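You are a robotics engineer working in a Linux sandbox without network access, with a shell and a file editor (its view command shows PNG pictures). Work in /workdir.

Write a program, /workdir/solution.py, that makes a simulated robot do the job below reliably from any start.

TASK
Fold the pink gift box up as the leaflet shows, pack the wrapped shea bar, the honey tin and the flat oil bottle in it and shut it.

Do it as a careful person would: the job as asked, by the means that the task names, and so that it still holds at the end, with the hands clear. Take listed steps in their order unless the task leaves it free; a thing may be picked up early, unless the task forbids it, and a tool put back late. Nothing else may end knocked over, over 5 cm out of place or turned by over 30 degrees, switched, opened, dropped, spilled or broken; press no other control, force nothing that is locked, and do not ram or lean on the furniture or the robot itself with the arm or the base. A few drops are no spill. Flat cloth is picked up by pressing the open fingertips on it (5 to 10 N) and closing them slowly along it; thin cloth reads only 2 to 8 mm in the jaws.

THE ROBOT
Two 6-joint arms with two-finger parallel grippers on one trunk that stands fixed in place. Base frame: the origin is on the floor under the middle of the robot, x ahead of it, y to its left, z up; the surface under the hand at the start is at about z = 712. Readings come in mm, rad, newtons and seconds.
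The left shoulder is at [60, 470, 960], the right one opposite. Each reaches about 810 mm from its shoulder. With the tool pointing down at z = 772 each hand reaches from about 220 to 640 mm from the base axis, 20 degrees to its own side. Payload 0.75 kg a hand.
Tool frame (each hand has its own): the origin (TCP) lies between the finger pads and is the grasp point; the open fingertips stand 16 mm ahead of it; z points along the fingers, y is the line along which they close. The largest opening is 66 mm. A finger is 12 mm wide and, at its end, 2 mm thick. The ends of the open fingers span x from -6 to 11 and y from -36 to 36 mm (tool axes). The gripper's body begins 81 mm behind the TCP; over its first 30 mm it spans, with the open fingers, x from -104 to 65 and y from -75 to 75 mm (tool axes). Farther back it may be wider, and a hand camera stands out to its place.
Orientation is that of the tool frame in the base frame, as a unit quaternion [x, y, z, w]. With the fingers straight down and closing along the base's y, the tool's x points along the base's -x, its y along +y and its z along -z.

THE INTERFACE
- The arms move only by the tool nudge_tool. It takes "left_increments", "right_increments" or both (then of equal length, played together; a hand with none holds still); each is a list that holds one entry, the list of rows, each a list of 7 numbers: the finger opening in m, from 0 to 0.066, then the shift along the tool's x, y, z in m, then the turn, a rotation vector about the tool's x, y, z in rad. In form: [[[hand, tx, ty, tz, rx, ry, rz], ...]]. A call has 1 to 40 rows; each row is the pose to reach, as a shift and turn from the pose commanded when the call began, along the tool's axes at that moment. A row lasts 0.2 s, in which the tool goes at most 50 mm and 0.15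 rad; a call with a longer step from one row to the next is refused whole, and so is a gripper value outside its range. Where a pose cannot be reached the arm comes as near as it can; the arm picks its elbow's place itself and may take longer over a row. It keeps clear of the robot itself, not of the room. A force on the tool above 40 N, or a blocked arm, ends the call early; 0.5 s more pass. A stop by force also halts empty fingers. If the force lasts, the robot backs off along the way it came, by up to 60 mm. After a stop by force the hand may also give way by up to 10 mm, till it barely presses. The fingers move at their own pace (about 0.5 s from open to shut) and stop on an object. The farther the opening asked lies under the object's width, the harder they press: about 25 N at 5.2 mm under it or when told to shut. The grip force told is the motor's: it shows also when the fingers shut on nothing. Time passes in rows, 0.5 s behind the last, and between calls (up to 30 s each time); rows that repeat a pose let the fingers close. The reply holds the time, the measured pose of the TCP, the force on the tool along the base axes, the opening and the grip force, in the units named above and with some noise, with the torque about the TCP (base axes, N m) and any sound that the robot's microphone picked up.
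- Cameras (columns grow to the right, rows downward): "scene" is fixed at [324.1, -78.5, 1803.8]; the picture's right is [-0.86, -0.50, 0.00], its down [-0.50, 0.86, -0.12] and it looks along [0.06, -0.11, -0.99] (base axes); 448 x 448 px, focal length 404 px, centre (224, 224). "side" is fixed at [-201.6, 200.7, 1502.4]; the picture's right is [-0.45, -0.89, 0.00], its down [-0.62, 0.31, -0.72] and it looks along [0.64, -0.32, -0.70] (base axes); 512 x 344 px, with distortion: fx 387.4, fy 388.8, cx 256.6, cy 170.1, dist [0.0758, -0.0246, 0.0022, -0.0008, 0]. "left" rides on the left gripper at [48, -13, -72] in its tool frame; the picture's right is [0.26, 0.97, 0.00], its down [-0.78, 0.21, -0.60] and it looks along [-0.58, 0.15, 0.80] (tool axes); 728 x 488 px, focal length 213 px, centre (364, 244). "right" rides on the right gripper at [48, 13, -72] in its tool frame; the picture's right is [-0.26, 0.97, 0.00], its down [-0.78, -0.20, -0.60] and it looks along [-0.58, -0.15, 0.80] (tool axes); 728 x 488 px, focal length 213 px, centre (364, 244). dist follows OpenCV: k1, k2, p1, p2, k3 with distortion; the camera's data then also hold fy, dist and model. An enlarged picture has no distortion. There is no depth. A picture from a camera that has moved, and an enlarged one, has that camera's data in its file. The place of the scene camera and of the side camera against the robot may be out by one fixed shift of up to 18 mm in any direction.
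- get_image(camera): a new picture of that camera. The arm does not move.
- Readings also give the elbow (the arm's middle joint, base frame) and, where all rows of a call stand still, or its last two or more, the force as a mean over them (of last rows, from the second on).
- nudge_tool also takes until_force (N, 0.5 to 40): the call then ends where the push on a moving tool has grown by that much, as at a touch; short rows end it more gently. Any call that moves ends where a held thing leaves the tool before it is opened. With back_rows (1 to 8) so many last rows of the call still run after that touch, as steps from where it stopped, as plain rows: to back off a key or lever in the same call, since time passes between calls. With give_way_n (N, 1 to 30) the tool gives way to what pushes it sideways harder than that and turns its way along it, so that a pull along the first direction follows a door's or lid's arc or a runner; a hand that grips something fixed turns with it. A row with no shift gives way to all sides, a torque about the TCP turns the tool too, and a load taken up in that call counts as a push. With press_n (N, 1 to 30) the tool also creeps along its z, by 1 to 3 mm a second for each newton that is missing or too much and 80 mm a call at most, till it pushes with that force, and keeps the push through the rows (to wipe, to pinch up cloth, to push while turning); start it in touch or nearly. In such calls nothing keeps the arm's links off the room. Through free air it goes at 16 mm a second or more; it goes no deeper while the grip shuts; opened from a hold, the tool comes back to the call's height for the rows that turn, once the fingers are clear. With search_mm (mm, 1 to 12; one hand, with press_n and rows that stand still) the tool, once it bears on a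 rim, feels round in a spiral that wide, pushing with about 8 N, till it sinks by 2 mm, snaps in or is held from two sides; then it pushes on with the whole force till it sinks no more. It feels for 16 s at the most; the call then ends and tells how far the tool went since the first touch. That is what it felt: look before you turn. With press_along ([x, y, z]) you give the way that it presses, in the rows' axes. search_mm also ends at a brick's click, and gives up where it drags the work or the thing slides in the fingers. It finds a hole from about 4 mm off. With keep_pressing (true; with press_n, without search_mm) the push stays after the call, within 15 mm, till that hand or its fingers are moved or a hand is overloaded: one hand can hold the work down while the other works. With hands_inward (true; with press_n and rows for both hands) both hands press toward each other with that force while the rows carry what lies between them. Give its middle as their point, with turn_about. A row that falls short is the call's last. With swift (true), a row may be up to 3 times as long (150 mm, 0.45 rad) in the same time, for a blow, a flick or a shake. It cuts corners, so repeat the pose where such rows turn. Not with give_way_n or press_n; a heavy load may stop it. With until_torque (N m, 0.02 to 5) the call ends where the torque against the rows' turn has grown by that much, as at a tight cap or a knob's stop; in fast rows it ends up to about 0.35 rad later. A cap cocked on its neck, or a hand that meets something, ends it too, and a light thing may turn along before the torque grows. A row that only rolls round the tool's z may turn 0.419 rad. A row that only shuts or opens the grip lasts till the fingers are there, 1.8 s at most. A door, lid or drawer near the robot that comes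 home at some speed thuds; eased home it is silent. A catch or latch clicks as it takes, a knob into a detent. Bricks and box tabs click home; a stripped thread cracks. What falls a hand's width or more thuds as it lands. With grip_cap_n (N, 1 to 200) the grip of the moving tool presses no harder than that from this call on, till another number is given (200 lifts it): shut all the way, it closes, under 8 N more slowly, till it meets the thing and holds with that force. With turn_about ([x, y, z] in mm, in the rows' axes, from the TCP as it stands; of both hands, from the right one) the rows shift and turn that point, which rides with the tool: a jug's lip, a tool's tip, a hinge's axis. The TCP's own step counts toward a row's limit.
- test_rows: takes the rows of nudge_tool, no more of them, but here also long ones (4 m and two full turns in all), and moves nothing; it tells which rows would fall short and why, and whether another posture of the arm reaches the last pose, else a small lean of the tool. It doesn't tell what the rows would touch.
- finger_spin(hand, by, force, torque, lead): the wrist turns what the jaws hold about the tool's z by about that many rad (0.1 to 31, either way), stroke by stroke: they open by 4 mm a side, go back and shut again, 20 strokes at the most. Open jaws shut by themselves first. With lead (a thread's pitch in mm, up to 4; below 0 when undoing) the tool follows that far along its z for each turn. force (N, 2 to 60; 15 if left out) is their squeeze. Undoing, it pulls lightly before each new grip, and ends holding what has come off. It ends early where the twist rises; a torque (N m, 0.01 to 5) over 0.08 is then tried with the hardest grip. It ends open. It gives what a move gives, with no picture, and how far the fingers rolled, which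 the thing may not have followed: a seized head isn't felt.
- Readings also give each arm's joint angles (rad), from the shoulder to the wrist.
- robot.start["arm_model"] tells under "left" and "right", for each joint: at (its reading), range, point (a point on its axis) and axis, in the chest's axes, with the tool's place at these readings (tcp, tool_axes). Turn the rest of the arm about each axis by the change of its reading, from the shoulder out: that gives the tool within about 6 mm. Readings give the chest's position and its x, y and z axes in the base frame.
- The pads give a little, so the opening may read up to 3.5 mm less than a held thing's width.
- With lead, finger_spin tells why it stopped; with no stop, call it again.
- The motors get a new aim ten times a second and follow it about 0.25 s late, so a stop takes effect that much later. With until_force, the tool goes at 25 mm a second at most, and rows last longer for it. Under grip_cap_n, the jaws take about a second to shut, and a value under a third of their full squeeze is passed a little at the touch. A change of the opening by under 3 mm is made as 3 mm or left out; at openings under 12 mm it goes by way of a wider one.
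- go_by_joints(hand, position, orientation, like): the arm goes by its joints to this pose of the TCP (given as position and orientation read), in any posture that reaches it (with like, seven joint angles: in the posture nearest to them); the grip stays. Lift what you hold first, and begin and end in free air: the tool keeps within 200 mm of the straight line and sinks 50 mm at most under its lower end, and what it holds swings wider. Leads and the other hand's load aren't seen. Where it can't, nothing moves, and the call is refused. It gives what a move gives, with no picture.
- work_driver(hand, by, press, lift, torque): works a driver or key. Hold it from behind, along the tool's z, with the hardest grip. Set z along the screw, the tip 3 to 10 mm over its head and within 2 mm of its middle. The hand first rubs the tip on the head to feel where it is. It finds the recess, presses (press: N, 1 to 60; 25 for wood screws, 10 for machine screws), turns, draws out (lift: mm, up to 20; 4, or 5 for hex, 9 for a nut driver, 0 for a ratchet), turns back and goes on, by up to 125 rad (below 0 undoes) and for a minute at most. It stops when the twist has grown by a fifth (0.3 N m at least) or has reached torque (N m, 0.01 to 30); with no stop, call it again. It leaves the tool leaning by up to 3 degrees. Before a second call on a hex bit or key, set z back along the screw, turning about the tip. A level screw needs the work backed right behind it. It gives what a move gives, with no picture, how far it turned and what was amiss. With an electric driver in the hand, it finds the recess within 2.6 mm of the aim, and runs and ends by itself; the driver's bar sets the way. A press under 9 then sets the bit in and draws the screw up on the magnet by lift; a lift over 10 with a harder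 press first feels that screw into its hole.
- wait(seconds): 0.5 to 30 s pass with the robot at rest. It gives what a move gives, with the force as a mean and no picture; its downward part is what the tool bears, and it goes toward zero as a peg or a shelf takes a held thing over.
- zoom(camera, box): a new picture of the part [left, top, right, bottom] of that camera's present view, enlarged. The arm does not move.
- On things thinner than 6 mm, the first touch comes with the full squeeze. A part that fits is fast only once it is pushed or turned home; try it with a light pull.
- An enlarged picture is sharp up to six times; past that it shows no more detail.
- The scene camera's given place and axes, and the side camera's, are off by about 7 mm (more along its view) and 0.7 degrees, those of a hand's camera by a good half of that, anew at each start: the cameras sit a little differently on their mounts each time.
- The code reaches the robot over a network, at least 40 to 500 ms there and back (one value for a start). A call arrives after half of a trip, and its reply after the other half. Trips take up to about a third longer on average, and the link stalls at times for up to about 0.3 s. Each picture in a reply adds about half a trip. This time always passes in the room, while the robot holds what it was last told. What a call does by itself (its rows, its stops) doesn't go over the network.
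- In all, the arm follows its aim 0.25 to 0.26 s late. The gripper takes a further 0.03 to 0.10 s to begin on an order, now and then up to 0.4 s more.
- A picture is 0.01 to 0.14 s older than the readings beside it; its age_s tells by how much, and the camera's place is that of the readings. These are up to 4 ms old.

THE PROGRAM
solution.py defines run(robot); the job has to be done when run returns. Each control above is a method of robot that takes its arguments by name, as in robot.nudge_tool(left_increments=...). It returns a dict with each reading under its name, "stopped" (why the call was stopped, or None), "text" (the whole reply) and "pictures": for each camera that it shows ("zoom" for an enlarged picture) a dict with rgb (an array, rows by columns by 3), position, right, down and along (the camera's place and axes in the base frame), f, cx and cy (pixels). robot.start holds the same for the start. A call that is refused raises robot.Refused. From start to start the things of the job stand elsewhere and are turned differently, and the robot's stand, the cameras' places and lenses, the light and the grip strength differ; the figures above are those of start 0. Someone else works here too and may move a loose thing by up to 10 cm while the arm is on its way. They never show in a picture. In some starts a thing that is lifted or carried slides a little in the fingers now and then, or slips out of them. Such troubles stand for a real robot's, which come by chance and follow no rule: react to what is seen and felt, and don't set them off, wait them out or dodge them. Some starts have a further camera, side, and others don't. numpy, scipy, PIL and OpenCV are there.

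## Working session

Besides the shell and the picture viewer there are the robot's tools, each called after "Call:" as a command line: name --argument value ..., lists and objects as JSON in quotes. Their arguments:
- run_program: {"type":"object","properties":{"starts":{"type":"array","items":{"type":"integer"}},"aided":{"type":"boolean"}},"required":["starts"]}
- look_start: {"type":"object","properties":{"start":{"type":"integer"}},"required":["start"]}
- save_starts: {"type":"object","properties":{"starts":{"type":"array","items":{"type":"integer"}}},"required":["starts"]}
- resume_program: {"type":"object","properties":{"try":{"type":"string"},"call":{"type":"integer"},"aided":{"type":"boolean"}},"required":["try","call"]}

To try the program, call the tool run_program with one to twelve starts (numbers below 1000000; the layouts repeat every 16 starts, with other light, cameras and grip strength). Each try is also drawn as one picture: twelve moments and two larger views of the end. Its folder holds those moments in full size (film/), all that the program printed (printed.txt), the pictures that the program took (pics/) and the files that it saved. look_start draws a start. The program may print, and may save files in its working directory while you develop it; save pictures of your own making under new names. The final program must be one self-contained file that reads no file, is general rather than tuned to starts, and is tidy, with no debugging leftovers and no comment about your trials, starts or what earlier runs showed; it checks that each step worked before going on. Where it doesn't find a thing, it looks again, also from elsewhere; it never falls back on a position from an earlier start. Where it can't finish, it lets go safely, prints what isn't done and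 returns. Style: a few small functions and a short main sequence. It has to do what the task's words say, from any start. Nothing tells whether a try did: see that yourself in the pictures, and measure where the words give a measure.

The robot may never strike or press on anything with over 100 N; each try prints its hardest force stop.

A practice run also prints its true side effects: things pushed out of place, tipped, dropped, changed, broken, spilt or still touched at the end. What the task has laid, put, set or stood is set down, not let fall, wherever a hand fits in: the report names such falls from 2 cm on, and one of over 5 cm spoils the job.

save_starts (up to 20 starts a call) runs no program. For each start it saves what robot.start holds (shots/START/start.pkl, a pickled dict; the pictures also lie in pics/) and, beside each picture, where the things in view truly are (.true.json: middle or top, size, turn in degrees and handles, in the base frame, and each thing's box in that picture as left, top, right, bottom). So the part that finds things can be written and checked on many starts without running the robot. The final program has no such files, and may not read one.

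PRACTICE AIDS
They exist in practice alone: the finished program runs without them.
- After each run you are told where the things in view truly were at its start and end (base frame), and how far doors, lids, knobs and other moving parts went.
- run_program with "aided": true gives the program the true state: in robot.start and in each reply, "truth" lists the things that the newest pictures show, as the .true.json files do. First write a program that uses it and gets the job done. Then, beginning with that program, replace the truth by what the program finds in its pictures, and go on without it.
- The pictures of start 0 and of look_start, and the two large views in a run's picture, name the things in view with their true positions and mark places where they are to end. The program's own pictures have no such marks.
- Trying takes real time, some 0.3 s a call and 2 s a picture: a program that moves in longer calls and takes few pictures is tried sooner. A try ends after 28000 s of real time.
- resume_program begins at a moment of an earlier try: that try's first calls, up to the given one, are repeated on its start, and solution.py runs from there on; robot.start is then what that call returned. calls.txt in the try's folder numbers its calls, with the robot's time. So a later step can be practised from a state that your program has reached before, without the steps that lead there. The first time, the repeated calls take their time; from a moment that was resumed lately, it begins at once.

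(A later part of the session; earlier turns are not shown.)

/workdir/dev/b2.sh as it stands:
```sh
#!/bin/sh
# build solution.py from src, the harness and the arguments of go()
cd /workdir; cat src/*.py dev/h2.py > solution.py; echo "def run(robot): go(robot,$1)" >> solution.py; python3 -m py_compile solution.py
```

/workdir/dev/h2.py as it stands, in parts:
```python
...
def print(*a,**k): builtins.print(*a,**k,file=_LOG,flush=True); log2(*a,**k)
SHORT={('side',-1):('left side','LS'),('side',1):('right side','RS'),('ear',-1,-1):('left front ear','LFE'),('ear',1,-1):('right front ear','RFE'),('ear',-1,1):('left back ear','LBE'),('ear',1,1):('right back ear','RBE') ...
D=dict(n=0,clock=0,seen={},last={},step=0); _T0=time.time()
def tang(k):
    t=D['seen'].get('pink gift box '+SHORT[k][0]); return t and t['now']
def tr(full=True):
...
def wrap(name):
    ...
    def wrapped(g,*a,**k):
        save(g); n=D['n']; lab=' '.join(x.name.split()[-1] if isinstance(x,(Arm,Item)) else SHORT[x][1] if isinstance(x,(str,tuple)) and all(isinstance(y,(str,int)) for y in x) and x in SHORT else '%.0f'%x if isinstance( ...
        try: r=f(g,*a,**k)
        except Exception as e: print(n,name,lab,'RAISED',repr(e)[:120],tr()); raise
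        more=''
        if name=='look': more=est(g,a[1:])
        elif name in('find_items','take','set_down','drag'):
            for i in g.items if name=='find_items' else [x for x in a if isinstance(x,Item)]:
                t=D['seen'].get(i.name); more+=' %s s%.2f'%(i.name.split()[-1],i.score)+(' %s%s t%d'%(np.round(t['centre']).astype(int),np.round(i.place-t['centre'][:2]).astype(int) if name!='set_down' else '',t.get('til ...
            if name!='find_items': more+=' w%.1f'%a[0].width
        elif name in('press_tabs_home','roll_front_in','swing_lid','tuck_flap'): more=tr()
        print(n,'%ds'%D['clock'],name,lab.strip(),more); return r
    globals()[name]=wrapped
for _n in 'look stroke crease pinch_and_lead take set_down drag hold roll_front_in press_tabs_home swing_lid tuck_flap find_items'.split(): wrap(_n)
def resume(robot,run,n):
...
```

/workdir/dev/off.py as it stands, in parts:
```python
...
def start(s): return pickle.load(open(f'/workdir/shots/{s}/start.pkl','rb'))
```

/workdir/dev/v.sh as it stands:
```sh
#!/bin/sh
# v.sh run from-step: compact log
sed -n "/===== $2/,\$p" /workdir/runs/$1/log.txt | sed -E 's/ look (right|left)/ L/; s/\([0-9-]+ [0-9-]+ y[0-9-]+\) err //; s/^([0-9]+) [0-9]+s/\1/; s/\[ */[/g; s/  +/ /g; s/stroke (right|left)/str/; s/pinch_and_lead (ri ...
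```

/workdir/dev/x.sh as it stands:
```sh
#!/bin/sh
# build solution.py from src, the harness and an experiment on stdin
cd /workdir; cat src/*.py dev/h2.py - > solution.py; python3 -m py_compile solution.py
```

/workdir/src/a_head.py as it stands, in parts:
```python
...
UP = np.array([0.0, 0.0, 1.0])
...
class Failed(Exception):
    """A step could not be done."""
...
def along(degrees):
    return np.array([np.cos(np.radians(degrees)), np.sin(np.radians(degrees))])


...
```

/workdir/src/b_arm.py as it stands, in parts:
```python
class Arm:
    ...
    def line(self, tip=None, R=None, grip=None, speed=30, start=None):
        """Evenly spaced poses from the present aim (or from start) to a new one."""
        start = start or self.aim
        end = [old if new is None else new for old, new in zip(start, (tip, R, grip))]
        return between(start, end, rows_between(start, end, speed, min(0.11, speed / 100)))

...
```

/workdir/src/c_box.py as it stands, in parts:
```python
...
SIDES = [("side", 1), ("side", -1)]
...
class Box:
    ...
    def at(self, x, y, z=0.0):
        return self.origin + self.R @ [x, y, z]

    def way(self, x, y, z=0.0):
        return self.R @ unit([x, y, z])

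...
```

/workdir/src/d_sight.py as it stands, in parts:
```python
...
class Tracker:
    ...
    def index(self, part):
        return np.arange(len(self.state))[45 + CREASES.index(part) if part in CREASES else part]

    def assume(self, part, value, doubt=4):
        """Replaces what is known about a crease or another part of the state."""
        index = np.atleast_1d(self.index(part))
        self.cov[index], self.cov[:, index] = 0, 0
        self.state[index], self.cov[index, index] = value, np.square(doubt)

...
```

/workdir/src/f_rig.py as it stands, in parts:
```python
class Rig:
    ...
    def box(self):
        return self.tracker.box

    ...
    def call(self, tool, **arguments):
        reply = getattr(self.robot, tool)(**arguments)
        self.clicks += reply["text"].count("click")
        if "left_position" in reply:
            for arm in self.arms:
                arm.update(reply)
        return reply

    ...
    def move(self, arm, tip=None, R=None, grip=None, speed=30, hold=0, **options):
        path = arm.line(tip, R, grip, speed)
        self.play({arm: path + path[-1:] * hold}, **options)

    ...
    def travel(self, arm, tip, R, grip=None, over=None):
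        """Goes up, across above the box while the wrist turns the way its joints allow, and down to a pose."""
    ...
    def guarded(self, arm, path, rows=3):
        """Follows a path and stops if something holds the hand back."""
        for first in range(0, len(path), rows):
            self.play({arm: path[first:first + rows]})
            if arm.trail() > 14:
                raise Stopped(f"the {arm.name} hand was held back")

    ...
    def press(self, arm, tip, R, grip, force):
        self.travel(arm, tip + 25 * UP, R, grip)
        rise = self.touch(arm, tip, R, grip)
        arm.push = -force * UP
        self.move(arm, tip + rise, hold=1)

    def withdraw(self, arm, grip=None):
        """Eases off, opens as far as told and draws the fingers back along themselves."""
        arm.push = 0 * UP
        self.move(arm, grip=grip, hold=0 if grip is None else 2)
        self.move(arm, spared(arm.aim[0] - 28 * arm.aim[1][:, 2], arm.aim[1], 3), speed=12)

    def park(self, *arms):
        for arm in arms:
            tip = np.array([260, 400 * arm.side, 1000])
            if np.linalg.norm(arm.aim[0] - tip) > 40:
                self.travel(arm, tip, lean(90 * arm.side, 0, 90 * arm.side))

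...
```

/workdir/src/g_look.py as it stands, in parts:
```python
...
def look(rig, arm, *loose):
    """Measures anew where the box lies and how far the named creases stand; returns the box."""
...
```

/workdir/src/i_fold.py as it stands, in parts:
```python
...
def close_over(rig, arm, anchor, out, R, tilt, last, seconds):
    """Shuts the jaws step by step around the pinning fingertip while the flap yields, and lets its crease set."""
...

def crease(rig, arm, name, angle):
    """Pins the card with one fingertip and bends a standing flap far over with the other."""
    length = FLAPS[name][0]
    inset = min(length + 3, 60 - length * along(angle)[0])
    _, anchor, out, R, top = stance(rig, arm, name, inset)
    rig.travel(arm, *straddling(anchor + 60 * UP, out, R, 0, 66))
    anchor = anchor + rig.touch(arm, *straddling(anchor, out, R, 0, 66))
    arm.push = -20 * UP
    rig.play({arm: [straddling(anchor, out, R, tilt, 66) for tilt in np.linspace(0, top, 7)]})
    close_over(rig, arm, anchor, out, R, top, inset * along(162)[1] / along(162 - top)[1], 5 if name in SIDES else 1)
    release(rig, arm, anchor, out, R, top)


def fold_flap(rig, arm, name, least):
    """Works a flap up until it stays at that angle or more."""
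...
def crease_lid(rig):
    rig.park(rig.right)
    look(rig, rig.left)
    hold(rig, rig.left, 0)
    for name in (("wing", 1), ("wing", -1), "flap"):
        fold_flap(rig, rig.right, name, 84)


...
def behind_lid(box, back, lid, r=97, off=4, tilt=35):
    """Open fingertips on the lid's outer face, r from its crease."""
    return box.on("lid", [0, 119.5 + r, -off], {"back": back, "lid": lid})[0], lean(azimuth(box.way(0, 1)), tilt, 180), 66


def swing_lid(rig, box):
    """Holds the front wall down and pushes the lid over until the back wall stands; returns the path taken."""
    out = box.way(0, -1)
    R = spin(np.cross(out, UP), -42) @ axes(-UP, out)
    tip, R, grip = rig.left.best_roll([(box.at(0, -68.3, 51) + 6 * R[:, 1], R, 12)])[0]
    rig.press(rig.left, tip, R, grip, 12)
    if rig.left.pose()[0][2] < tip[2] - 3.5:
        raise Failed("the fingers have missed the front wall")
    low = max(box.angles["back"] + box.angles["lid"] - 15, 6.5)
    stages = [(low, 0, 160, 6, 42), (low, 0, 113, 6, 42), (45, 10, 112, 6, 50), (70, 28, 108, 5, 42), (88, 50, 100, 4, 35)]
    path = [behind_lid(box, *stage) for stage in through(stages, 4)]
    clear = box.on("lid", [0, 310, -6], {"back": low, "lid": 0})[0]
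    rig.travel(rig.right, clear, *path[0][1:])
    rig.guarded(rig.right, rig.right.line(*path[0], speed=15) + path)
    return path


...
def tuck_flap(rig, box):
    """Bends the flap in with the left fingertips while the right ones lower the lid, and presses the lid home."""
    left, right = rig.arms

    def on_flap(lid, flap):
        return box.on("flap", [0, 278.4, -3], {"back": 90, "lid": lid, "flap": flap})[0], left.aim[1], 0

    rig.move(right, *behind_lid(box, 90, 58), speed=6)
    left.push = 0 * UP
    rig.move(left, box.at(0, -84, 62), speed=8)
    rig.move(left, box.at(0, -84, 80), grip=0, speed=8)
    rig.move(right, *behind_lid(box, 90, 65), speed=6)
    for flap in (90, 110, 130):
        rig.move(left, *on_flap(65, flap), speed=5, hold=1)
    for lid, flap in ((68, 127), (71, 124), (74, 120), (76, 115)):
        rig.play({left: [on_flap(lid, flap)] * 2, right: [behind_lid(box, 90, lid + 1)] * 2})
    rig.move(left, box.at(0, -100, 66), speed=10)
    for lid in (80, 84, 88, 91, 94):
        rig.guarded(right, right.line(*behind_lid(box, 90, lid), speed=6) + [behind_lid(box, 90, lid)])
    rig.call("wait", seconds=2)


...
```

View /workdir/runs/073_start11/film.png

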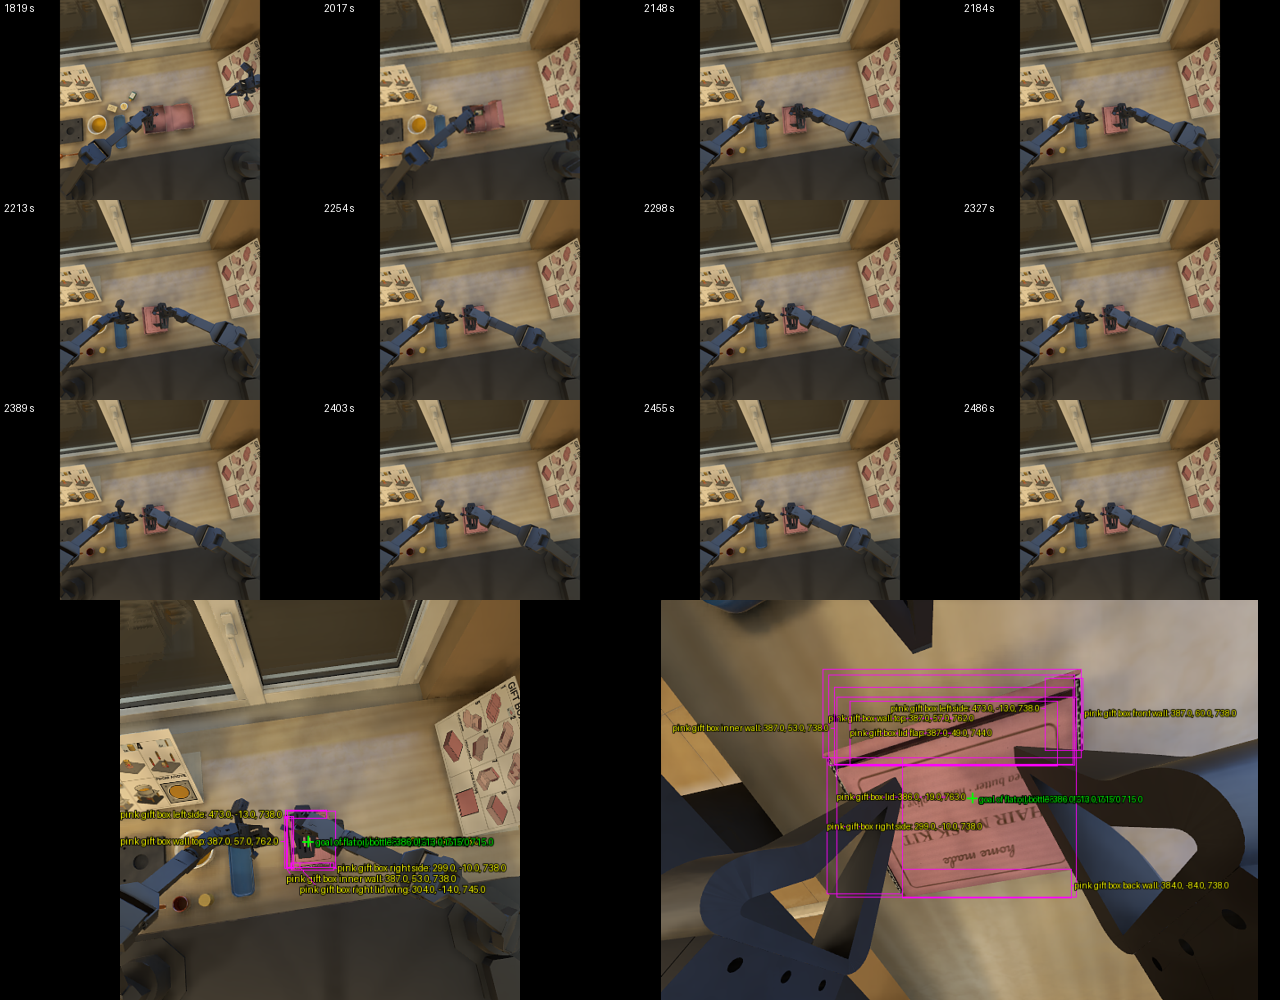

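```bash
cd /workdir; dev/x.sh <<'E'
def watch(g,label,times=(2,8,20)):
    for s in times:
        g.call('wait',seconds=s); g.call('get_image',camera='side' if 'side' in g.robot.start['pictures'] else 'scene')
        print(label,s,D['n'],' '.join('%s=%.1f'%(SHORT[k][1],tang(k)) for k in ('back','lid','flap',('wing',1),('wing',-1),('side',1),('side',-1),'front','inner')), g.right.force)
def run(robot):
    g=resume(robot,'072_start11',891); box=g.box; R=g.right
    tuck_flap(g,box)
    g.withdraw(R)
    watch(g,'free',(2,))
    for r,f,t in ((120,8,1),(120,15,1),(120,8,10),(120,8,30)):
        tip,M,w=behind_lid(box,90,92,r,tilt=15)
        g.press(R,tip,M,w,f)
        watch(g,'held',(t,))
        g.withdraw(R)
        watch(g,'free',(2,20))
E
```

```text
(no output)
```

Call:
resume_program --try "072_start11" --call 891 --aided true

```text
start 11: the program ran to its end; ended at 2327 s after 70 calls; force stops 0; side effects: none; picture: runs/074_start11/film.png
truly, at the start (base frame, mm): pink gift box middle [337.0, -211.0, 713.0], turned -33.0 degrees; wrapped shea bar middle [250.0, 22.0, 722.0], turned 174.0 degrees; pink gift box inside top [338.0, -210.0, 715.0], turned -33.0 degrees; honey tin middle [364.0, 112.0, 722.0], turned 56.0 degrees; flat oil bottle middle [506.0, 66.0, 721.0], turned 43.0 degrees; pink gift box back wall middle [389.0, -131.0, 713.0], turned to -0.0 degrees (shut 90.0, open 0.0); pink gift box right back ear middle [482.0, -191.0, 713.0], turned to 0.0 degrees (shut 90.0, open 0.0); pink gift box right side middle [430.0, -271.0, 713.0], turned to 0.0 degrees (shut 90.0, open 0.0); pink gift box left back ear middle [296.0, -71.0, 713.0], turned to 0.0 degrees (shut 90.0, open 0.0); pink gift box left side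 middle [244.0, -151.0, 713.0], turned to 0.0 degrees (shut 90.0, open 0.0); pink gift box lid middle [438.0, -55.0, 713.0], turned to 0.0 degrees (shut 90.0, open 0.0); pink gift box front wall middle [285.0, -291.0, 713.0], turned to -0.0 degrees (shut 90.0, open 0.0); blue dish middle [346.0, 220.0, 719.0], turned 0.0 degrees; pink gift box right lid wing middle [524.0, -107.0, 713.0], turned to 0.0 degrees (shut 90.0, open 0.0); pink gift box left lid wing middle [356.0, 2.0, 713.0], turned to 0.0 degrees (shut 90.0, open 0.0); pink gift box wall top middle [270.0, -314.0, 713.0], turned to -0.0 degrees (shut 90.0, open 0.0)
truly, at the end (base frame, mm): pink gift box middle [386.0, -13.0, 713.0], turned 179.0 degrees; wrapped shea bar middle [343.0, -41.0, 725.0], turned -90.0 degrees; pink gift box inside top [386.0, -15.0, 715.0], turned 179.0 degrees; honey tin middle [383.0, 17.0, 725.0], turned 174.0 degrees; flat oil bottle middle [428.0, -40.0, 724.0], turned -3.0 degrees; pink gift box wall top middle [388.0, 56.0, 762.0], turned to 86.4 degrees (shut 90.0, open 0.0); pink gift box lid middle [386.0, -20.0, 764.0], turned to 90.5 degrees (shut 90.0, open 0.0); pink gift box lid flap middle [388.0, 47.0, 747.0], turned to 88.7 degrees (shut 90.0, open 0.0); pink gift box inner wall middle [388.0, 52.0, 738.0], turned to 92.7 degrees (shut 90.0, open 0.0); pink gift box front wall middle [388.0, 59.0, 738.0], turned to 89.4 degrees (shut 90.0, open 0.0); pink gift box left lid wing middle [469.0, -19.0, 746.0], turned to 87.8 degrees (shut 90.0, open 0.0); pink gift box right lid wing middle [304.0, -15.0, 746.0], turned to 90.0 degrees (shut 90.0, open 0.0); pink gift box left side middle [473.0, -15.0, 738.0], turned to 89.7 degrees (shut 90.0, open 0.0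); pink gift box right side middle [299.0, -11.0, 738.0], turned to 89.7 degrees (shut 90.0, open 0.0); pink gift box back wall middle [384.0, -86.0, 738.0], turned to 87.2 degrees (shut 90.0, open 0.0); pink gift box left back ear middle [444.0, -83.0, 738.0], turned to 89.4 degrees (shut 90.0, open 0.0)
truly, parts that move: pink gift box back wall turns from 90 (shut) to 0 (open) degrees: -0 at the start, -0 to 90.5 on the way, 87.2 at the end; pink gift box right back ear turns from 90 (shut) to 0 (open) degrees: 0 at the start, 0 to 0 on the way, 0 at the end; pink gift box right side turns from 90 (shut) to 0 (open) degrees: 0 at the start, 0 to 89.7 on the way, 89.7 at the end; pink gift box left back ear turns from 90 (shut) to 0 (open) degrees: 0 at the start, 0 to 90.8 on the way, 89.4 at the end; pink gift box left side turns from 90 (shut) to 0 (open) degrees: 0 at the start, 0 to 89.7 on the way, 89.7 at the end; pink gift box lid turns from 90 (shut) to 0 (open) degrees: 0 at the start, 0 to 95.1 on the way, 90.5 at the end; pink gift box front wall turns from 90 (shut) to 0 (open) degrees: -0 at the start, -0 to 89.4 on the way, 89.4 at the end; pink gift box right lid wing turns from 90 (shut) to 0 (open) degrees: 0 at the start, 0 to 90.1 on the way, 90 at the end
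```

```bash
cd /workdir; cat runs/074_start11/log.txt | cut -c1-200
```

```text
891 2146s tuck_flap  (388 -10 713 y177 t0) LS=90 RS=90 LFE=90 RFE=90 LBE=90 RBE=85 FW=89 WT=86 IW=93 BW=90 LID=92 FLAP=88 LW=88 RW=90
free 2 913 BW=86.7 LID=85.8 FLAP=91.4 RW=90.1 LW=87.7 RS=89.5 LS=89.5 FW=89.4 IW=92.6 [ 2.9  2.3 -2.2]
held 1 919 BW=89.6 LID=93.3 FLAP=89.2 RW=90.1 LW=87.8 RS=89.7 LS=89.7 FW=89.4 IW=92.6 [-1.4 -2.  13. ]
free 2 923 BW=86.5 LID=83.6 FLAP=92.1 RW=90.1 LW=87.7 RS=89.7 LS=89.7 FW=89.4 IW=92.6 [ 3.7  4.4 -1.4]
free 20 925 BW=86.5 LID=83.6 FLAP=92.1 RW=90.1 LW=87.7 RS=89.7 LS=89.7 FW=89.4 IW=92.6 [ 1.3  1.3 -0.8]
held 1 931 BW=87.8 LID=95.1 FLAP=87.3 RW=90.1 LW=87.8 RS=89.7 LS=89.7 FW=89.4 IW=92.6 [-0.7  0.1 19.7]
free 2 935 BW=87.2 LID=91.4 FLAP=88.1 RW=90.1 LW=87.8 RS=89.7 LS=89.7 FW=89.4 IW=92.6 [ 3.3  4.6 -1. ]
free 20 937 BW=87.2 LID=91.4 FLAP=88.1 RW=90.1 LW=87.8 RS=89.7 LS=89.7 FW=89.4 IW=92.6 [ 1.1  3.2 -0.2]
held 10 943 BW=88.8 LID=94.1 FLAP=88.3 RW=90.1 LW=87.8 RS=89.7 LS=89.7 FW=89.4 IW=92.7 [ 0.   1.4 13.7]
free 2 947 BW=86.5 LID=83.7 FLAP=92.0 RW=90.1 LW=87.7 RS=89.7 LS=89.7 FW=89.4 IW=92.7 [ 3.3  5.  -0.9]
free 20 949 BW=86.5 LID=83.7 FLAP=92.0 RW=90.1 LW=87.7 RS=89.7 LS=89.7 FW=89.4 IW=92.7 [ 1.2  3.1 -0.7]
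held 30 955 BW=89.6 LID=93.3 FLAP=88.5 RW=90.0 LW=87.8 RS=89.7 LS=89.7 FW=89.4 IW=92.7 [-0.2 -1.3 14.6]
free 2 959 BW=87.2 LID=90.5 FLAP=88.7 RW=90.0 LW=87.8 RS=89.7 LS=89.7 FW=89.4 IW=92.7 [ 2.8  4.7 -2.2]
free 20 961 BW=87.2 LID=90.5 FLAP=88.7 RW=90.0 LW=87.8 RS=89.7 LS=89.7 FW=89.4 IW=92.7 [ 1.5  1.8 -1.3]
```

```bash
cd /workdir; dev/x.sh <<'E'
def watch(g,label,times=(2,8,20)):
    for s in times:
        g.call('wait',seconds=s); g.call('get_image',camera='side' if 'side' in g.robot.start['pictures'] else 'scene')
        print(label,s,D['n'],' '.join('%s=%.1f'%(SHORT[k][1],tang(k)) for k in ('back','lid','flap')), g.right.force,tr()[:22])
def run(robot):
    g=resume(robot,'072_start11',891); box=g.box; R=g.right
    tuck_flap(g,box)
    g.withdraw(R)
    watch(g,'free',(2,))
    for f,back,slow in ((8,0,0.5),(8,0,0.5),(8,0.3,0.5),(8,0.3,0.5),(12,0.3,0.5),(12,0.3,0.5),(4,0,0.5),(4,0.5,0.5),(12,0.3,2),(12,0.3,2)):
        tip,M,w=behind_lid(box,90,92,120,tilt=15)
        g.press(R,tip,M,w,f)
        R.push=f*(back*box.way(0,1)-UP); g.move(R,hold=2)
        watch(g,'held %s %s %s'%(f,back,slow),(1,))
        for s in (0.6,0.3,0):
            R.push=f*s*(back*box.way(0,1)-UP); g.move(R,hold=1)
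        g.move(R,R.aim[0]+8*UP,speed=slow)
        g.withdraw(R)
        watch(g,'   free',(10,))
E
```

```text
(no output)
```

Call:
resume_program --try "072_start11" --call 891 --aided true

```text
start 11: the program ran to its end; ended at 2445 s after 172 calls; force stops 0; side effects: none; picture: runs/075_start11/film.png
truly, at the start (base frame, mm): pink gift box middle [337.0, -211.0, 713.0], turned -33.0 degrees; wrapped shea bar middle [250.0, 22.0, 722.0], turned 174.0 degrees; pink gift box inside top [338.0, -210.0, 715.0], turned -33.0 degrees; honey tin middle [364.0, 112.0, 722.0], turned 56.0 degrees; flat oil bottle middle [506.0, 66.0, 721.0], turned 43.0 degrees; pink gift box back wall middle [389.0, -131.0, 713.0], turned to -0.0 degrees (shut 90.0, open 0.0); pink gift box right back ear middle [482.0, -191.0, 713.0], turned to 0.0 degrees (shut 90.0, open 0.0); pink gift box right side middle [430.0, -271.0, 713.0], turned to 0.0 degrees (shut 90.0, open 0.0); pink gift box left back ear middle [296.0, -71.0, 713.0], turned to 0.0 degrees (shut 90.0, open 0.0); pink gift box left side middle [244.0, -151.0, 713.0], turned to 0.0 degrees (shut 90.0, open 0.0); pink gift box lid middle [438.0, -55.0, 713.0], turned to 0.0 degrees (shut 90.0, open 0.0); pink gift box front wall middle [285.0, -291.0, 713.0], turned to -0.0 degrees (shut 90.0, open 0.0); blue dish middle [346.0, 220.0, 719.0], turned 0.0 degrees; pink gift box right lid wing middle [524.0, -107.0, 713.0], turned to 0.0 degrees (shut 90.0, open 0.0); pink gift box left lid wing middle [356.0, 2.0, 713.0], turned to 0.0 degrees (shut 90.0, open 0.0); pink gift box wall top middle [270.0, -314.0, 713.0], turned to -0.0 degrees (shut 90.0, open 0.0)
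truly, at the end (base frame, mm): pink gift box middle [396.0, 2.0, 713.0], turned 178.0 degrees; wrapped shea bar middle [352.0, -25.0, 725.0], turned -90.0 degrees; pink gift box inside top [396.0, 0.0, 715.0], turned 178.0 degrees; honey tin middle [393.0, 32.0, 725.0], turned 174.0 degrees; flat oil bottle middle [438.0, -24.0, 724.0], turned -4.0 degrees; pink gift box wall top middle [398.0, 71.0, 762.0], turned to 86.2 degrees (shut 90.0, open 0.0); pink gift box front wall middle [398.0, 74.0, 738.0], turned to 89.4 degrees (shut 90.0, open 0.0); pink gift box inner wall middle [398.0, 67.0, 738.0], turned to 92.9 degrees (shut 90.0, open 0.0); pink gift box lid flap middle [394.0, -66.0, 876.0], turned to 87.7 degrees (shut 90.0, open 0.0); pink gift box right side middle [309.0, 5.0, 738.0], turned to 89.3 degrees (shut 90.0, open 0.0); pink gift box lid middle [393.0, -95.0, 812.0], turned to 54.8 degrees (shut 90.0, open 0.0); pink gift box left side middle [482.0, 0.0, 738.0], turned to 89.3 degrees (shut 90.0, open 0.0); pink gift box right lid wing middle [311.0, -74.0, 813.0], turned to 88.8 degrees (shut 90.0, open 0.0); pink gift box right back ear middle [334.0, -66.0, 738.0], turned to 85.7 degrees (shut 90.0, open 0.0); pink gift box left lid wing middle [476.0, -79.0, 813.0], turned to 86.7 degrees (shut 90.0, open 0.0); pink gift box left back ear middle [453.0, -70.0, 738.0], turned to 85.6 degrees (shut 90.0, open 0.0)
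truly, parts that move: pink gift box back wall turns from 90 (shut) to 0 (open) degrees: -0 at the start, -0 to 90.5 on the way, 42.7 at the end; pink gift box right back ear turns from 90 (shut) to 0 (open) degrees: 0 at the start, 0 to 97.8 on the way, 85.7 at the end; pink gift box right side turns from 90 (shut) to 0 (open) degrees: 0 at the start, 0 to 89.5 on the way, 89.3 at the end; pink gift box left back ear turns from 90 (shut) to 0 (open) degrees: 0 at the start, 0 to 97.3 on the way, 85.6 at the end; pink gift box left side turns from 90 (shut) to 0 (open) degrees: 0 at the start, 0 to 89.5 on the way, 89.3 at the end; pink gift box lid turns from 90 (shut) to 0 (open) degrees: 0 at the start, 0 to 92.3 on the way, 54.8 at the end; pink gift box front wall turns from 90 (shut) to 0 (open) degrees: -0 at the start, -0 to 89.4 on the way, 89.4 at the end; pink gift box right lid wing turns from 90 (shut) to 0 (open) degrees: 0 at the start, 0 to 90.1 on the way, 88.8 at the end
```

```bash
cd /workdir; cat runs/075_start11/log.txt | cut -c1-200
```

```text
891 2146s tuck_flap  (388 -9 713 y178 t0) LS=90 RS=90 LFE=90 RFE=90 LBE=90 RBE=85 FW=89 WT=86 IW=93 BW=90 LID=92 FLAP=88 LW=88 RW=90
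free 2 913 BW=86.6 LID=85.1 FLAP=91.7 [ 2.9  2.4 -2. ] (387 -10 713 y178 t0) 
held 8 0 0.5 1 920 BW=86.6 LID=73.6 FLAP=102.1 [-1.1 -2.  13.5] (387 -10 713 y178 t0) 
   free 10 928 BW=86.6 LID=55.5 FLAP=87.7 [ 1.9  3.4 -1.7] (388 -8 713 y178 t0) L
held 8 0 0.5 1 935 BW=86.6 LID=73.4 FLAP=103.8 [-1.2 -1.5 14.4] (388 -8 713 y178 t0) L
   free 10 943 BW=86.6 LID=55.5 FLAP=87.7 [ 2.2  3.2 -2.3] (388 -7 713 y178 t0) L
held 8 0.3 0.5 1 950 BW=42.4 LID=74.3 FLAP=113.1 [-1.7  0.7 10.9] (388 -7 713 y178 t0) L
   free 10 958 BW=42.4 LID=55.4 FLAP=87.7 [ 0.8  3.6 -0.5] (389 -6 713 y178 t0) L
held 8 0.3 0.5 1 965 BW=41.6 LID=74.9 FLAP=112.8 [-2.3 -1.3 12.9] (389 -6 713 y178 t0) L
   free 10 973 BW=41.7 LID=55.3 FLAP=87.8 [ 1.3  0.6 -0.8] (389 -5 713 y178 t0) L
held 12 0.3 0.5 1 980 BW=42.4 LID=74.4 FLAP=117.6 [-1.   1.8 17.3] (390 -6 713 y178 t0) L
   free 10 988 BW=43.1 LID=55.3 FLAP=87.8 [ 2.5  3.1 -1.7] (391 -4 713 y178 t0) L
held 12 0.3 0.5 1 995 BW=38.4 LID=77.2 FLAP=114.2 [-2.3  0.2 16.2] (391 -4 713 y178 t0) L
   free 10 1003 BW=40.0 LID=55.3 FLAP=87.8 [ 2.2  4.  -1.2] (392 -2 713 y178 t0) L
held 4 0 0.5 1 1010 BW=29.7 LID=82.0 FLAP=86.5 [-1.1 -1.7  6.3] (392 -2 713 y178 t0) L
   free 10 1018 BW=29.8 LID=55.2 FLAP=87.7 [ 3.   4.2 -1.3] (392 -2 713 y178 t0) L
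held 4 0.5 0.5 1 1025 BW=35.5 LID=78.8 FLAP=102.3 [-2.1  0.4  8.8] (392 -2 713 y178 t0) L
   free 10 1033 BW=38.6 LID=55.2 FLAP=87.8 [ 2.6  3.7 -1.4] (393 -2 713 y178 t0) L
held 12 0.3 2 1 1040 BW=29.6 LID=82.7 FLAP=102.7 [-1.7  0.3 15.5] (393 -2 713 y178 t0) L
   free 10 1048 BW=36.5 LID=55.2 FLAP=87.8 [ 2.6  3.5 -0.6] (394 0 713 y178 t0) LS
held 12 0.3 2 1 1055 BW=22.0 LID=87.3 FLAP=91.1 [-5.5 -2.7 18.6] (394 0 713 y178 t0) LS
   free 10 1063 BW=42.7 LID=54.8 FLAP=87.7 [ 2.4  4.1 -0.9] (396 2 713 y178 t0) LS
```

```bash
cd /workdir; python3 - <<'E'
import sys; sys.path.insert(0,'dev'); from ed import *
f='src/i_fold.py'
sub(f,'''    close_over(rig, arm, anchor, out, R, top, inset * along(162)[1] / along(162 - top)[1], 5 if name in SIDES else 1)
''','''    bend = 132 if name == "flap" else 162  # the lid's flap keeps some spring, which holds the lid shut
    close_over(rig, arm, anchor, out, R, top, inset * along(bend)[1] / along(bend - top)[1], 5 if name in SIDES else 1)
''')
sub(f,'''            crease(rig, arm, name, angle)
    raise''','''            crease(rig, arm, name, angle)
            least -= 1.5
    raise''')
sub(f,'''    for name in (("wing", 1), ("wing", -1), "flap"):
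        fold_flap(rig, rig.right, name, 84)
''','''    for name, least in ((("wing", 1), 86), (("wing", -1), 86), ("flap", 69)):
        fold_flap(rig, rig.right, name, least)
''')
sub(f,'''    low = max(box.angles["back"] + box.angles["lid"] - 15, 6.5)''','''    low = np.clip(box.angles["back"] + box.angles["lid"] - 15, 6.5, 70)''')
sub(f,'''    rig.move(left, box.at(0, -84, 62), speed=8)
    rig.move(left, box.at(0, -84, 80), grip=0, speed=8)''','''    rig.move(left, box.at(0, -88, 62), speed=8)
    rig.move(left, box.at(0, -90, 82), grip=0, speed=8)''')
a=open(f).read(); i=a.index('    for lid in (80, 84, 88, 91, 94):')
open(f,'w').write(a[:i]+'''    for lid in (80, 84, 88, 91):
        rig.guarded(right, right.line(*behind_lid(box, 90, lid), speed=6) + [behind_lid(box, 90, lid)])


def press_lid(rig, box):
    """Presses the lid home at its front edge, lets the creases set, and eases off slowly."""
    arm, pose = rig.right, behind_lid(box, 90, 92, r=120, tilt=15)
    rig.guarded(arm, arm.line(pose[0] + 4 * UP, *pose[1:], speed=6))
    for force in (4, 12, 12, 7, 3, 0):
        arm.push = force * (box.way(0, 1) / 4 - UP)
        rig.move(arm, pose[0], hold=2)
        rig.call("wait", seconds=0.5 + force)
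    rig.move(arm, pose[0] + 10 * UP, speed=0.6)
    rig.withdraw(arm)


def shut_lid(rig):
    rig.park(rig.left)
    box = look(rig, rig.right, "back", "lid")
    if box.angles["back"] + box.angles["lid"] < 160:
        swing_lid(rig, box)
        tuck_flap(rig, box)
    else:
        rig.travel(rig.right, *behind_lid(box, 90, 70, r=120, tilt=15))
    press_lid(rig, box)
    for name in ("back", "lid", "flap"):
        rig.tracker.assume(name, 89)
    rig.park(rig.left)
    rig.call("wait", seconds=10)
    angles = look(rig, rig.right, "back", "lid").angles
    if angles["back"] + angles["lid"] < 173:
        raise Failed("the lid has sprung open")
''')
sub('src/f_rig.py','self.travel(arm, tip + 25 * UP, R, grip)','self.travel(arm, tip + 10 * UP - 20 * R[:, 2], R, grip)')
sub('dev/h2.py','swing_lid tuck_flap find_items','swing_lid tuck_flap press_lid find_items')
sub('dev/h2.py',"'swing_lid','tuck_flap')","'swing_lid','tuck_flap','press_lid')")
E
dev/b2.sh "frm=('071_start11',751),step=6,until=9,tries=2"
```

```text
(no output)
```

Call:
resume_program --try "071_start11" --call 751 --aided true

```text
start 11: the program ran to its end; ended at 2482 s after 256 calls; force stops 0; side effects: none; picture: runs/076_start11/film.png
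truly, at the start (base frame, mm): pink gift box middle [337.0, -211.0, 713.0], turned -33.0 degrees; wrapped shea bar middle [250.0, 22.0, 722.0], turned 174.0 degrees; pink gift box inside top [338.0, -210.0, 715.0], turned -33.0 degrees; honey tin middle [364.0, 112.0, 722.0], turned 56.0 degrees; flat oil bottle middle [506.0, 66.0, 721.0], turned 43.0 degrees; pink gift box back wall middle [389.0, -131.0, 713.0], turned to -0.0 degrees (shut 90.0, open 0.0); pink gift box right back ear middle [482.0, -191.0, 713.0], turned to 0.0 degrees (shut 90.0, open 0.0); pink gift box right side middle [430.0, -271.0, 713.0], turned to 0.0 degrees (shut 90.0, open 0.0); pink gift box left back ear middle [296.0, -71.0, 713.0], turned to 0.0 degrees (shut 90.0, open 0.0); pink gift box left side middle [244.0, -151.0, 713.0], turned to 0.0 degrees (shut 90.0, open 0.0); pink gift box lid middle [438.0, -55.0, 713.0], turned to 0.0 degrees (shut 90.0, open 0.0); pink gift box front wall middle [285.0, -291.0, 713.0], turned to -0.0 degrees (shut 90.0, open 0.0); blue dish middle [346.0, 220.0, 719.0], turned 0.0 degrees; pink gift box right lid wing middle [524.0, -107.0, 713.0], turned to 0.0 degrees (shut 90.0, open 0.0); pink gift box left lid wing middle [356.0, 2.0, 713.0], turned to 0.0 degrees (shut 90.0, open 0.0); pink gift box wall top middle [270.0, -314.0, 713.0], turned to -0.0 degrees (shut 90.0, open 0.0)
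truly, at the end (base frame, mm): pink gift box middle [388.0, -13.0, 713.0], turned 177.0 degrees; wrapped shea bar middle [346.0, -37.0, 725.0], turned -91.0 degrees; pink gift box inside top [388.0, -14.0, 715.0], turned 177.0 degrees; honey tin middle [387.0, 15.0, 725.0], turned 173.0 degrees; flat oil bottle middle [429.0, -42.0, 724.0], turned -5.0 degrees; beeswax candle middle [246.0, 335.0, 732.0], turned 0.0 degrees; red candle cup middle [246.0, 415.0, 727.0], turned 0.0 degrees; white bowl middle [406.0, 350.0, 744.0], turned 0.0 degrees; copper spoon middle [246.0, 558.0, 720.0], turned 90.0 degrees; warmer base middle [396.0, 540.0, 722.0], turned -90.0 degrees; blue dish middle [346.0, 220.0, 719.0], turned 0.0 degrees; leaflet middle [528.0, -619.0, 845.0], turned 180.0 degrees; pink gift box right back ear middle [325.0, -78.0, 738.0], turned to 89.4 degrees (shut 90.0, open 0.0); pink gift box back wall middle [384.0, -85.0, 738.0], turned to 87.5 degrees (shut 90.0, open 0.0); pink gift box right front ear middle [334.0, 59.0, 738.0], turned to 89.6 degrees (shut 90.0, open 0.0); pink gift box wall top middle [391.0, 56.0, 762.0], turned to 86.0 degrees (shut 90.0, open 0.0)
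truly, parts that move: pink gift box back wall turns from 90 (shut) to 0 (open) degrees: -0 at the start, -1.3 to 90.5 on the way, 87.5 at the end; pink gift box right back ear turns from 90 (shut) to 0 (open) degrees: 0 at the start, -27.4 to 134.6 on the way, 89.4 at the end; pink gift box right side turns from 90 (shut) to 0 (open) degrees: 0 at the start, 0 to 146.2 on the way, 89.8 at the end; pink gift box left back ear turns from 90 (shut) to 0 (open) degrees: 0 at the start, -26.3 to 135.1 on the way, 89.4 at the end; pink gift box left side turns from 90 (shut) to 0 (open) degrees: 0 at the start, 0 to 145.8 on the way, 89.8 at the end; pink gift box lid turns from 90 (shut) to 0 (open) degrees: 0 at the start, -0.8 to 95.4 on the way, 95.3 at the end; pink gift box front wall turns from 90 (shut) to 0 (open) degrees: -0 at the start, -0.6 to 90.6 on the way, 89.4 at the end; pink gift box right lid wing turns from 90 (shut) to 0 (open) degrees: 0 at the start, 0 to 163.2 on the way, 90 at the end
```

```bash
cd /workdir; dev/v.sh 076_start11 6 200; grep "tuck_flap\|press_lid" runs/076_start11/log2.txt | cut -c1-150
```

```text
===== 6 crease_lid call 751 1767s real 594s (388 -11 713 y178 t0) LS=89 RS=89 LFE=90 RFE=90 LBE=83 RBE=84 FW=89 WT=87 IW=92 FLAP=57 LW=87 RW=91
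752 L [-6.8 0.5] 0.3 FLAP=36/56; 756 hold left 0 ; 760 L RW [-6.1 4. ] -0.0 FLAP=45/56 RW=89/91; 764 L LW [-5.3 0.3] -0.2 LW=86/87; 769 L FLAP [-6.3 -0. ] 0.0 FLAP=61/56; 775 crease right FLAP 61 ; 787 L FLAP [-5.5 0.2] -0.0 FLAP=74/71; 
===== 7 raise_back call 792 1870s real 654s (387 -10 713 y178 t0) LS=89 RS=89 LFE=90 RFE=90 LBE=83 RBE=84 FW=89 WT=87 IW=92 FLAP=71 LW=87 RW=91
792 L BW [-5.1 -0.8] -0.2 BW=-1/0; 798 pinch 30 20 ; 804 L BW [-5.4 -0.6] -0.3 BW=18/19; 812 swing_lid (388 -10 716 y178 t2) LS=89 RS=89 LFE=91 RFE=91 LBE=84 RBE=84 FW=90 WT=86 IW=93 BW=90 LID=47 FLAP=70 LW=87 RW=90; 830 L BW LID [-6.2 0.7] 0.1 BW=43/41 LID=16/20; 
===== 8 pack call 834 1995s real 709s (387 -11 713 y178 t0) LS=89 RS=89 LFE=90 RFE=90 LBE=85 RBE=85 FW=89 WT=86 IW=93 BW=41 LID=20 FLAP=70 LW=87 RW=90
834 find_items tin s0.84 [506 180 722][0 -5] t0 bottle s0.64 [569 119 721][-3 -7] t0 bar s0.86 [507 259 722][-1 -5] t0; 836 L [-5.7 1.1] 0.1; 838 take left bottle bottle s0.59 [570 119 721][-10 1] t0 w35.9; 843 set_down left bottle bottle s0.59 [430 -40 724] t0 w42.7; 852 find_items tin s0.84 [506 180 722][-1 -6] t0 bottle s0.58 [430 -40 724][-3 -7] t0 bar s0.86 [507 259 722][-2 -6] t0; 854 L [-6.1 0.7] 0.4; 856 take left tin tin s0.87 [507 180 722][-8 -1] t0 w49.5; 861 set_down left tin tin s0.87 [388 17 725] t0 w58.5; 870 find_items tin s0.83 [388 17 725][-1 -6] t0 bottle s0.58 [430 -40 724][-2 -7] t0 bar s0.86 [507 259 722][-1 -6] t0; 873 L [-5.9 0.9] 0.5; 875 take left bar bar s0.79 [508 259 722][-8 -1] t0 w39.4; 880 set_down left bar bar s0.79 [345 -34 725] t0 w47.3; 889 find_items tin s0.81 [387 17 725][0 -6] t0 bottle s0.59 [429 -41 724][-1 -5] t0 bar s0.82 [345 -34 725][0 -5] t0; 
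===== 9 shut_lid call 892 2132s real 762s (387 -10 713 y177 t0) LS=89 RS=89 LFE=90 RFE=90 LBE=85 RBE=85 FW=89 WT=86 IW=93 BW=41 LID=20 FLAP=70 LW=87 RW=90
892 L BW LID [-5.5 -0.6] 0.2 BW=27/41 LID=38/20; 896 swing_lid (388 -11 713 y177 t0) LS=89 RS=89 LFE=91 RFE=91 LBE=85 RBE=85 FW=90 WT=86 IW=93 BW=90 LID=47 FLAP=70 LW=87 RW=90; 909 tuck_flap (387 -11 713 y177 t0) LS=89 RS=89 LFE=90 RFE=90 LBE=85 RBE=85 FW=89 WT=86 IW=93 BW=89 LID=93 FLAP=87 LW=88 RW=90; 925 press_lid (388 -11 713 y177 t0) LS=90 RS=90 LFE=90 RFE=90 LBE=85 RBE=85 FW=89 WT=86 IW=93 BW=89 LID=95 FLAP=84 LW=88 RW=90; 
 fit 950 False 457/588 in 0.25 ar 0.00 s 3
 fit 950 False 457/587 in 0.25 ar 0.00 s 3
944 L BW LID [-7.2 -0.2] 0.7 BW=88/88 LID=84/95 RBE=78/89 LBE=83/89; 
Trouble shutting the lid the lid has sprung open
 fit 966 False 500/639 in 0.30 ar 0.00 s 5
 fit 966 False 500/639 in 0.30 ar 0.00 s 5
962 L BW LID [-6.6 -0. ] 0.4 BW=86/88 LID=92/95 RBE=76/89 LBE=83/89; 971 press_lid (388 -13 713 y177 t0) LS=90 RS=90 LFE=90 RFE=90 LBE=89 RBE=89 FW=89 WT=86 IW=93 BW=88 LID=95 FLAP=84 LW=88 RW=90; 990 L BW LID [-7.7 -0.8] 0.2 BW=89/88 LID=83/95 RBE=76/89; 
Trouble shutting the lid the lid has sprung open
GAVE UP; 
===== end call 1007 2481s real 897s (388 -13 713 y177 t0) LS=90 RS=90 LFE=90 RFE=90 LBE=89 RBE=89 FW=89 WT=86 IW=93 BW=88 LID=95 FLAP=84 LW=88 RW=90

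910 R 2177s tuck_flap/shut_lid [ -0.5  -7.9 104.7] e [-0.5  0.6  0.5] F [-2 -3  2] w 66.0 0N LFE=90 RFE=90 LID=57
911 L 2178s tuck_flap/shut_lid [ -0.4 -88.1  61.4] e [-0.4 -0.1 -0.6] F [ 3 -3 -2] w 11.7 0N FW=89 LID=58
912 L 2179s tuck_flap/shut_lid [  0.2 -90.3  81.4] e [ 0.2 -0.3 -0.6] F [ 3 -3 -2] w 0.0 0N 
913 R 2180s tuck_flap/shut_lid [ -0.3 -14.8  93.7] e [-0.3 -0.1 -0.3] F [-3 -4  1] w 66.0 0N LID=66
914 L 2182s tuck_flap/shut_lid [ -2.  -66.7  80.4] e [-2.  -4.2 -2.9] F [-3  4  2] w 0.0 0N FLAP=84
915 L 2184s tuck_flap/shut_lid [ -3.8 -59.4  78.6] e [-3.8 -5.3 -1.3] F [-3  3  1] w 0.0 0N FLAP=99
916 L 2185s tuck_flap/shut_lid [ -4.6 -51.5  76.6] e [-4.6 -6.4 -3.1] F [-2  6  1] w 0.0 0N (388 -11 713 y176 t0) BW=86 LID=71 FLAP=109 bottle(429 -42
917 L 2186s tuck_flap/shut_lid [ -3.3 -52.1  70. ] e [-3.3 -4.3 -3.3] F [0 0 1] w 0.0 0N (388 -12 713 y176 t0) BW=85 LID=76 FLAP=108 bar(346 -35 725 y
917 R 2186s tuck_flap/shut_lid [ -0.8 -16.7  87.5] e [-0.8  0.9 -0.4] F [-2 -3  2] w 66.0 0N 
918 L 2187s tuck_flap/shut_lid [ -2.8 -55.   64.1] e [-2.8 -4.8 -2.7] F [2 1 1] w 0.0 0N BW=86 LID=78 FLAP=105
918 R 2187s tuck_flap/shut_lid [ -0.6 -19.   82.6] e [-0.6  0.5 -0.6] F [-3 -3  2] w 66.0 0N 
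919 L 2188s tuck_flap/shut_lid [ -2.6 -56.9  57.2] e [-2.6 -4.1 -2.9] F [1 1 1] w 0.0 0N LID=81 FLAP=102
919 R 2188s tuck_flap/shut_lid [ -0.8 -20.7  77.3] e [-0.8  0.3 -1. ] F [-3 -5  3] w 66.0 0N 
920 L 2189s tuck_flap/shut_lid [ -2.6 -58.6  53.7] e [-2.6 -3.3 -1.8] F [1 0 1] w 0.0 0N LID=83 FLAP=99
920 R 2189s tuck_flap/shut_lid [ -0.6 -21.7  74.3] e [-0.6  0.3 -0.8] F [-3 -4  2] w 66.0 0N 
921 L 2191s tuck_flap/shut_lid [   0.4 -100.1   66.1] e [ 0.4 -0.1  0.1] F [ 3 -3 -2] w 0.0 0N (387 -11 713 y177 t0) FLAP=92 bottle(429 -41 724 y-6 t0
922 R 2192s guarded/tuck_flap [ -0.7 -23.4  69.3] e [-0.7 -0.2 -0.9] F [-2 -3  3] w 66.0 0N BW=87 LID=85 LW=88
923 R 2193s guarded/tuck_flap [ -0.8 -24.9  62.5] e [-0.8 -0.5 -1. ] F [-2 -3  2] w 66.0 0N LID=89 FLAP=90
924 R 2194s guarded/tuck_flap [ -0.8 -25.8  56.9] e [-0.8 -0.6  0.1] F [-2 -3  3] w 66.0 0N BW=88 LID=92 FLAP=88
925 R 2196s guarded/tuck_flap [ -1.1 -26.5  53.1] e [-1.1 -1.1  1.4] F [-1 -2  4] w 66.0 0N BW=89 LID=93 FLAP=87
909 2195s tuck_flap  (387 -11 713 y177 t0) LS=89 RS=89 LFE=90 RFE=90 LBE=85 RBE=85 FW=89 WT=86 IW=93 BW=89 LID=93 FLAP=87 LW=88 RW=90
926 R 2197s guarded/press_lid [  0.2 -36.4  51.8] e [ 0.2  0.5 -0.6] F [-3 -4  2] w 66.0 0N (388 -10 713 y177 t0) LS=90 RS=90 LID=94 FLAP=86 tin(387 1
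927 R 2198s guarded/press_lid [  0.6 -48.4  51. ] e [ 0.6  0.1 -2.2] F [-4 -5  0] w 66.0 0N FLAP=85
928 R 2199s press_lid/shut_lid [  0.6 -48.2  48.1] e [ 0.6  0.3 -1.1] F [ 0  2 10] w 66.0 0N LID=95 FLAP=84
930 R 2206s press_lid/shut_lid [  0.5 -48.   47.8] e [ 0.5  0.5 -1.4] F [-1  2 16] w 66.0 0N 
932 R 2220s press_lid/shut_lid [  0.4 -47.6  47.8] e [ 0.4  0.8 -1.5] F [-2  3 18] w 66.0 0N 
934 R 2234s press_lid/shut_lid [ -0.6 -46.3  48.9] e [-0.6  2.1 -0.3] F [-1 -2  0] w 66.0 0N (388 -11 713 y177 t0) bottle(429 -41 724 y-5 t0) bar(346 
936 R 2244s press_lid/shut_lid [ -1.7 -49.4  50.6] e [-1.7 -0.9  1.4] F [ 1  2 -2] w 66.0 0N 
938 R 2249s press_lid/shut_lid [ -2.  -50.2  52.1] e [-2.  -1.7  2.9] F [ 0  0 -2] w 66.0 0N 
940 R 2254s press_lid/shut_lid [ -2.2 -52.6  64.2] e [-2.2 -4.1  5. ] F [ 4  5 -2] w 66.0 0N 
941 R 2255s withdraw/press_lid [ -2.1 -52.6  64.3] e [-2.1 -4.1  5.1] F [ 4  5 -2] w 66.0 0N 
942 R 2256s withdraw/press_lid [ -0.2 -42.3  85.1] e [-0.2 -1.1 -1.1] F [ 5  5 -2] w 66.0 0N 
925 2256s press_lid  (388 -11 713 y177 t0) LS=90 RS=90 LFE=90 RFE=90 LBE=85 RBE=85 FW=89 WT=86 IW=93 BW=89 LID=95 FLAP=84 LW=88 RW=90
972 R 2362s guarded/press_lid [ -0.2 -43.9  76.8] e [-0.2 -0.4  0.2] F [-4 -5  1] w 66.0 0N 
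973 R 2363s guarded/press_lid [  0.1 -47.5  59. ] e [ 0.1 -0.3 -0.1] F [-3 -5  1] w 66.0 0N 
974 R 2364s guarded/press_lid [ -0.5 -49.2  52.9] e [-0.5 -0.8 -0.3] F [-4 -5  2] w 66.0 0N 
975 R 2365s press_lid/shut_lid [  0.4 -48.1  48.1] e [ 0.4  0.3 -1.2] F [ 1  1 10] w 66.0 0N 
977 R 2372s press_lid/shut_lid [  0.5 -47.8  47.8] e [ 0.5  0.7 -1.4] F [ 4 10 14] w 66.0 0N tin(387 16 725 y173 t0)
979 R 2386s press_lid/shut_lid [  0.4 -46.5  47.9] e [ 0.4  2.  -1.3] F [ 1  7 15] w 66.0 0N (388 -12 713 y177 t0) tin(387 15 725 y173 t0) bottle(429 
981 R 2400s press_lid/shut_lid [  0.9 -45.6  48.7] e [ 0.9  2.9 -0.5] F [0 0 0] w 66.0 0N (388 -13 713 y177 t0) bar(346 -37 725 y-91 t0)
983 R 2410s press_lid/shut_lid [ -0.3 -47.5  51.7] e [-0.3  0.9  2.4] F [-1 -2 -1] w 66.0 0N 
985 R 2415s press_lid/shut_lid [ -1.2 -51.7  56.2] e [-1.2 -3.2  7. ] F [-1  0 -2] w 66.0 0N 
987 R 2421s press_lid/shut_lid [ -1.  -52.4  64.7] e [-1.  -4.   5.5] F [ 0  2 -1] w 66.0 0N 
988 R 2422s withdraw/press_lid [ -1.  -52.5  64.9] e [-1.  -4.1  5.7] F [ 2  1 -2] w 66.0 0N 
989 R 2423s withdraw/press_lid [ -0.9 -40.6  86.6] e [-0.9  0.6  0.3] F [ 4  6 -1] w 66.0 0N 
971 2422s press_lid  (388 -13 713 y177 t0) LS=90 RS=90 LFE=90 RFE=90 LBE=89 RBE=89 FW=89 WT=86 IW=93 BW=88 LID=95 FLAP=84 LW=88 RW=90
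```

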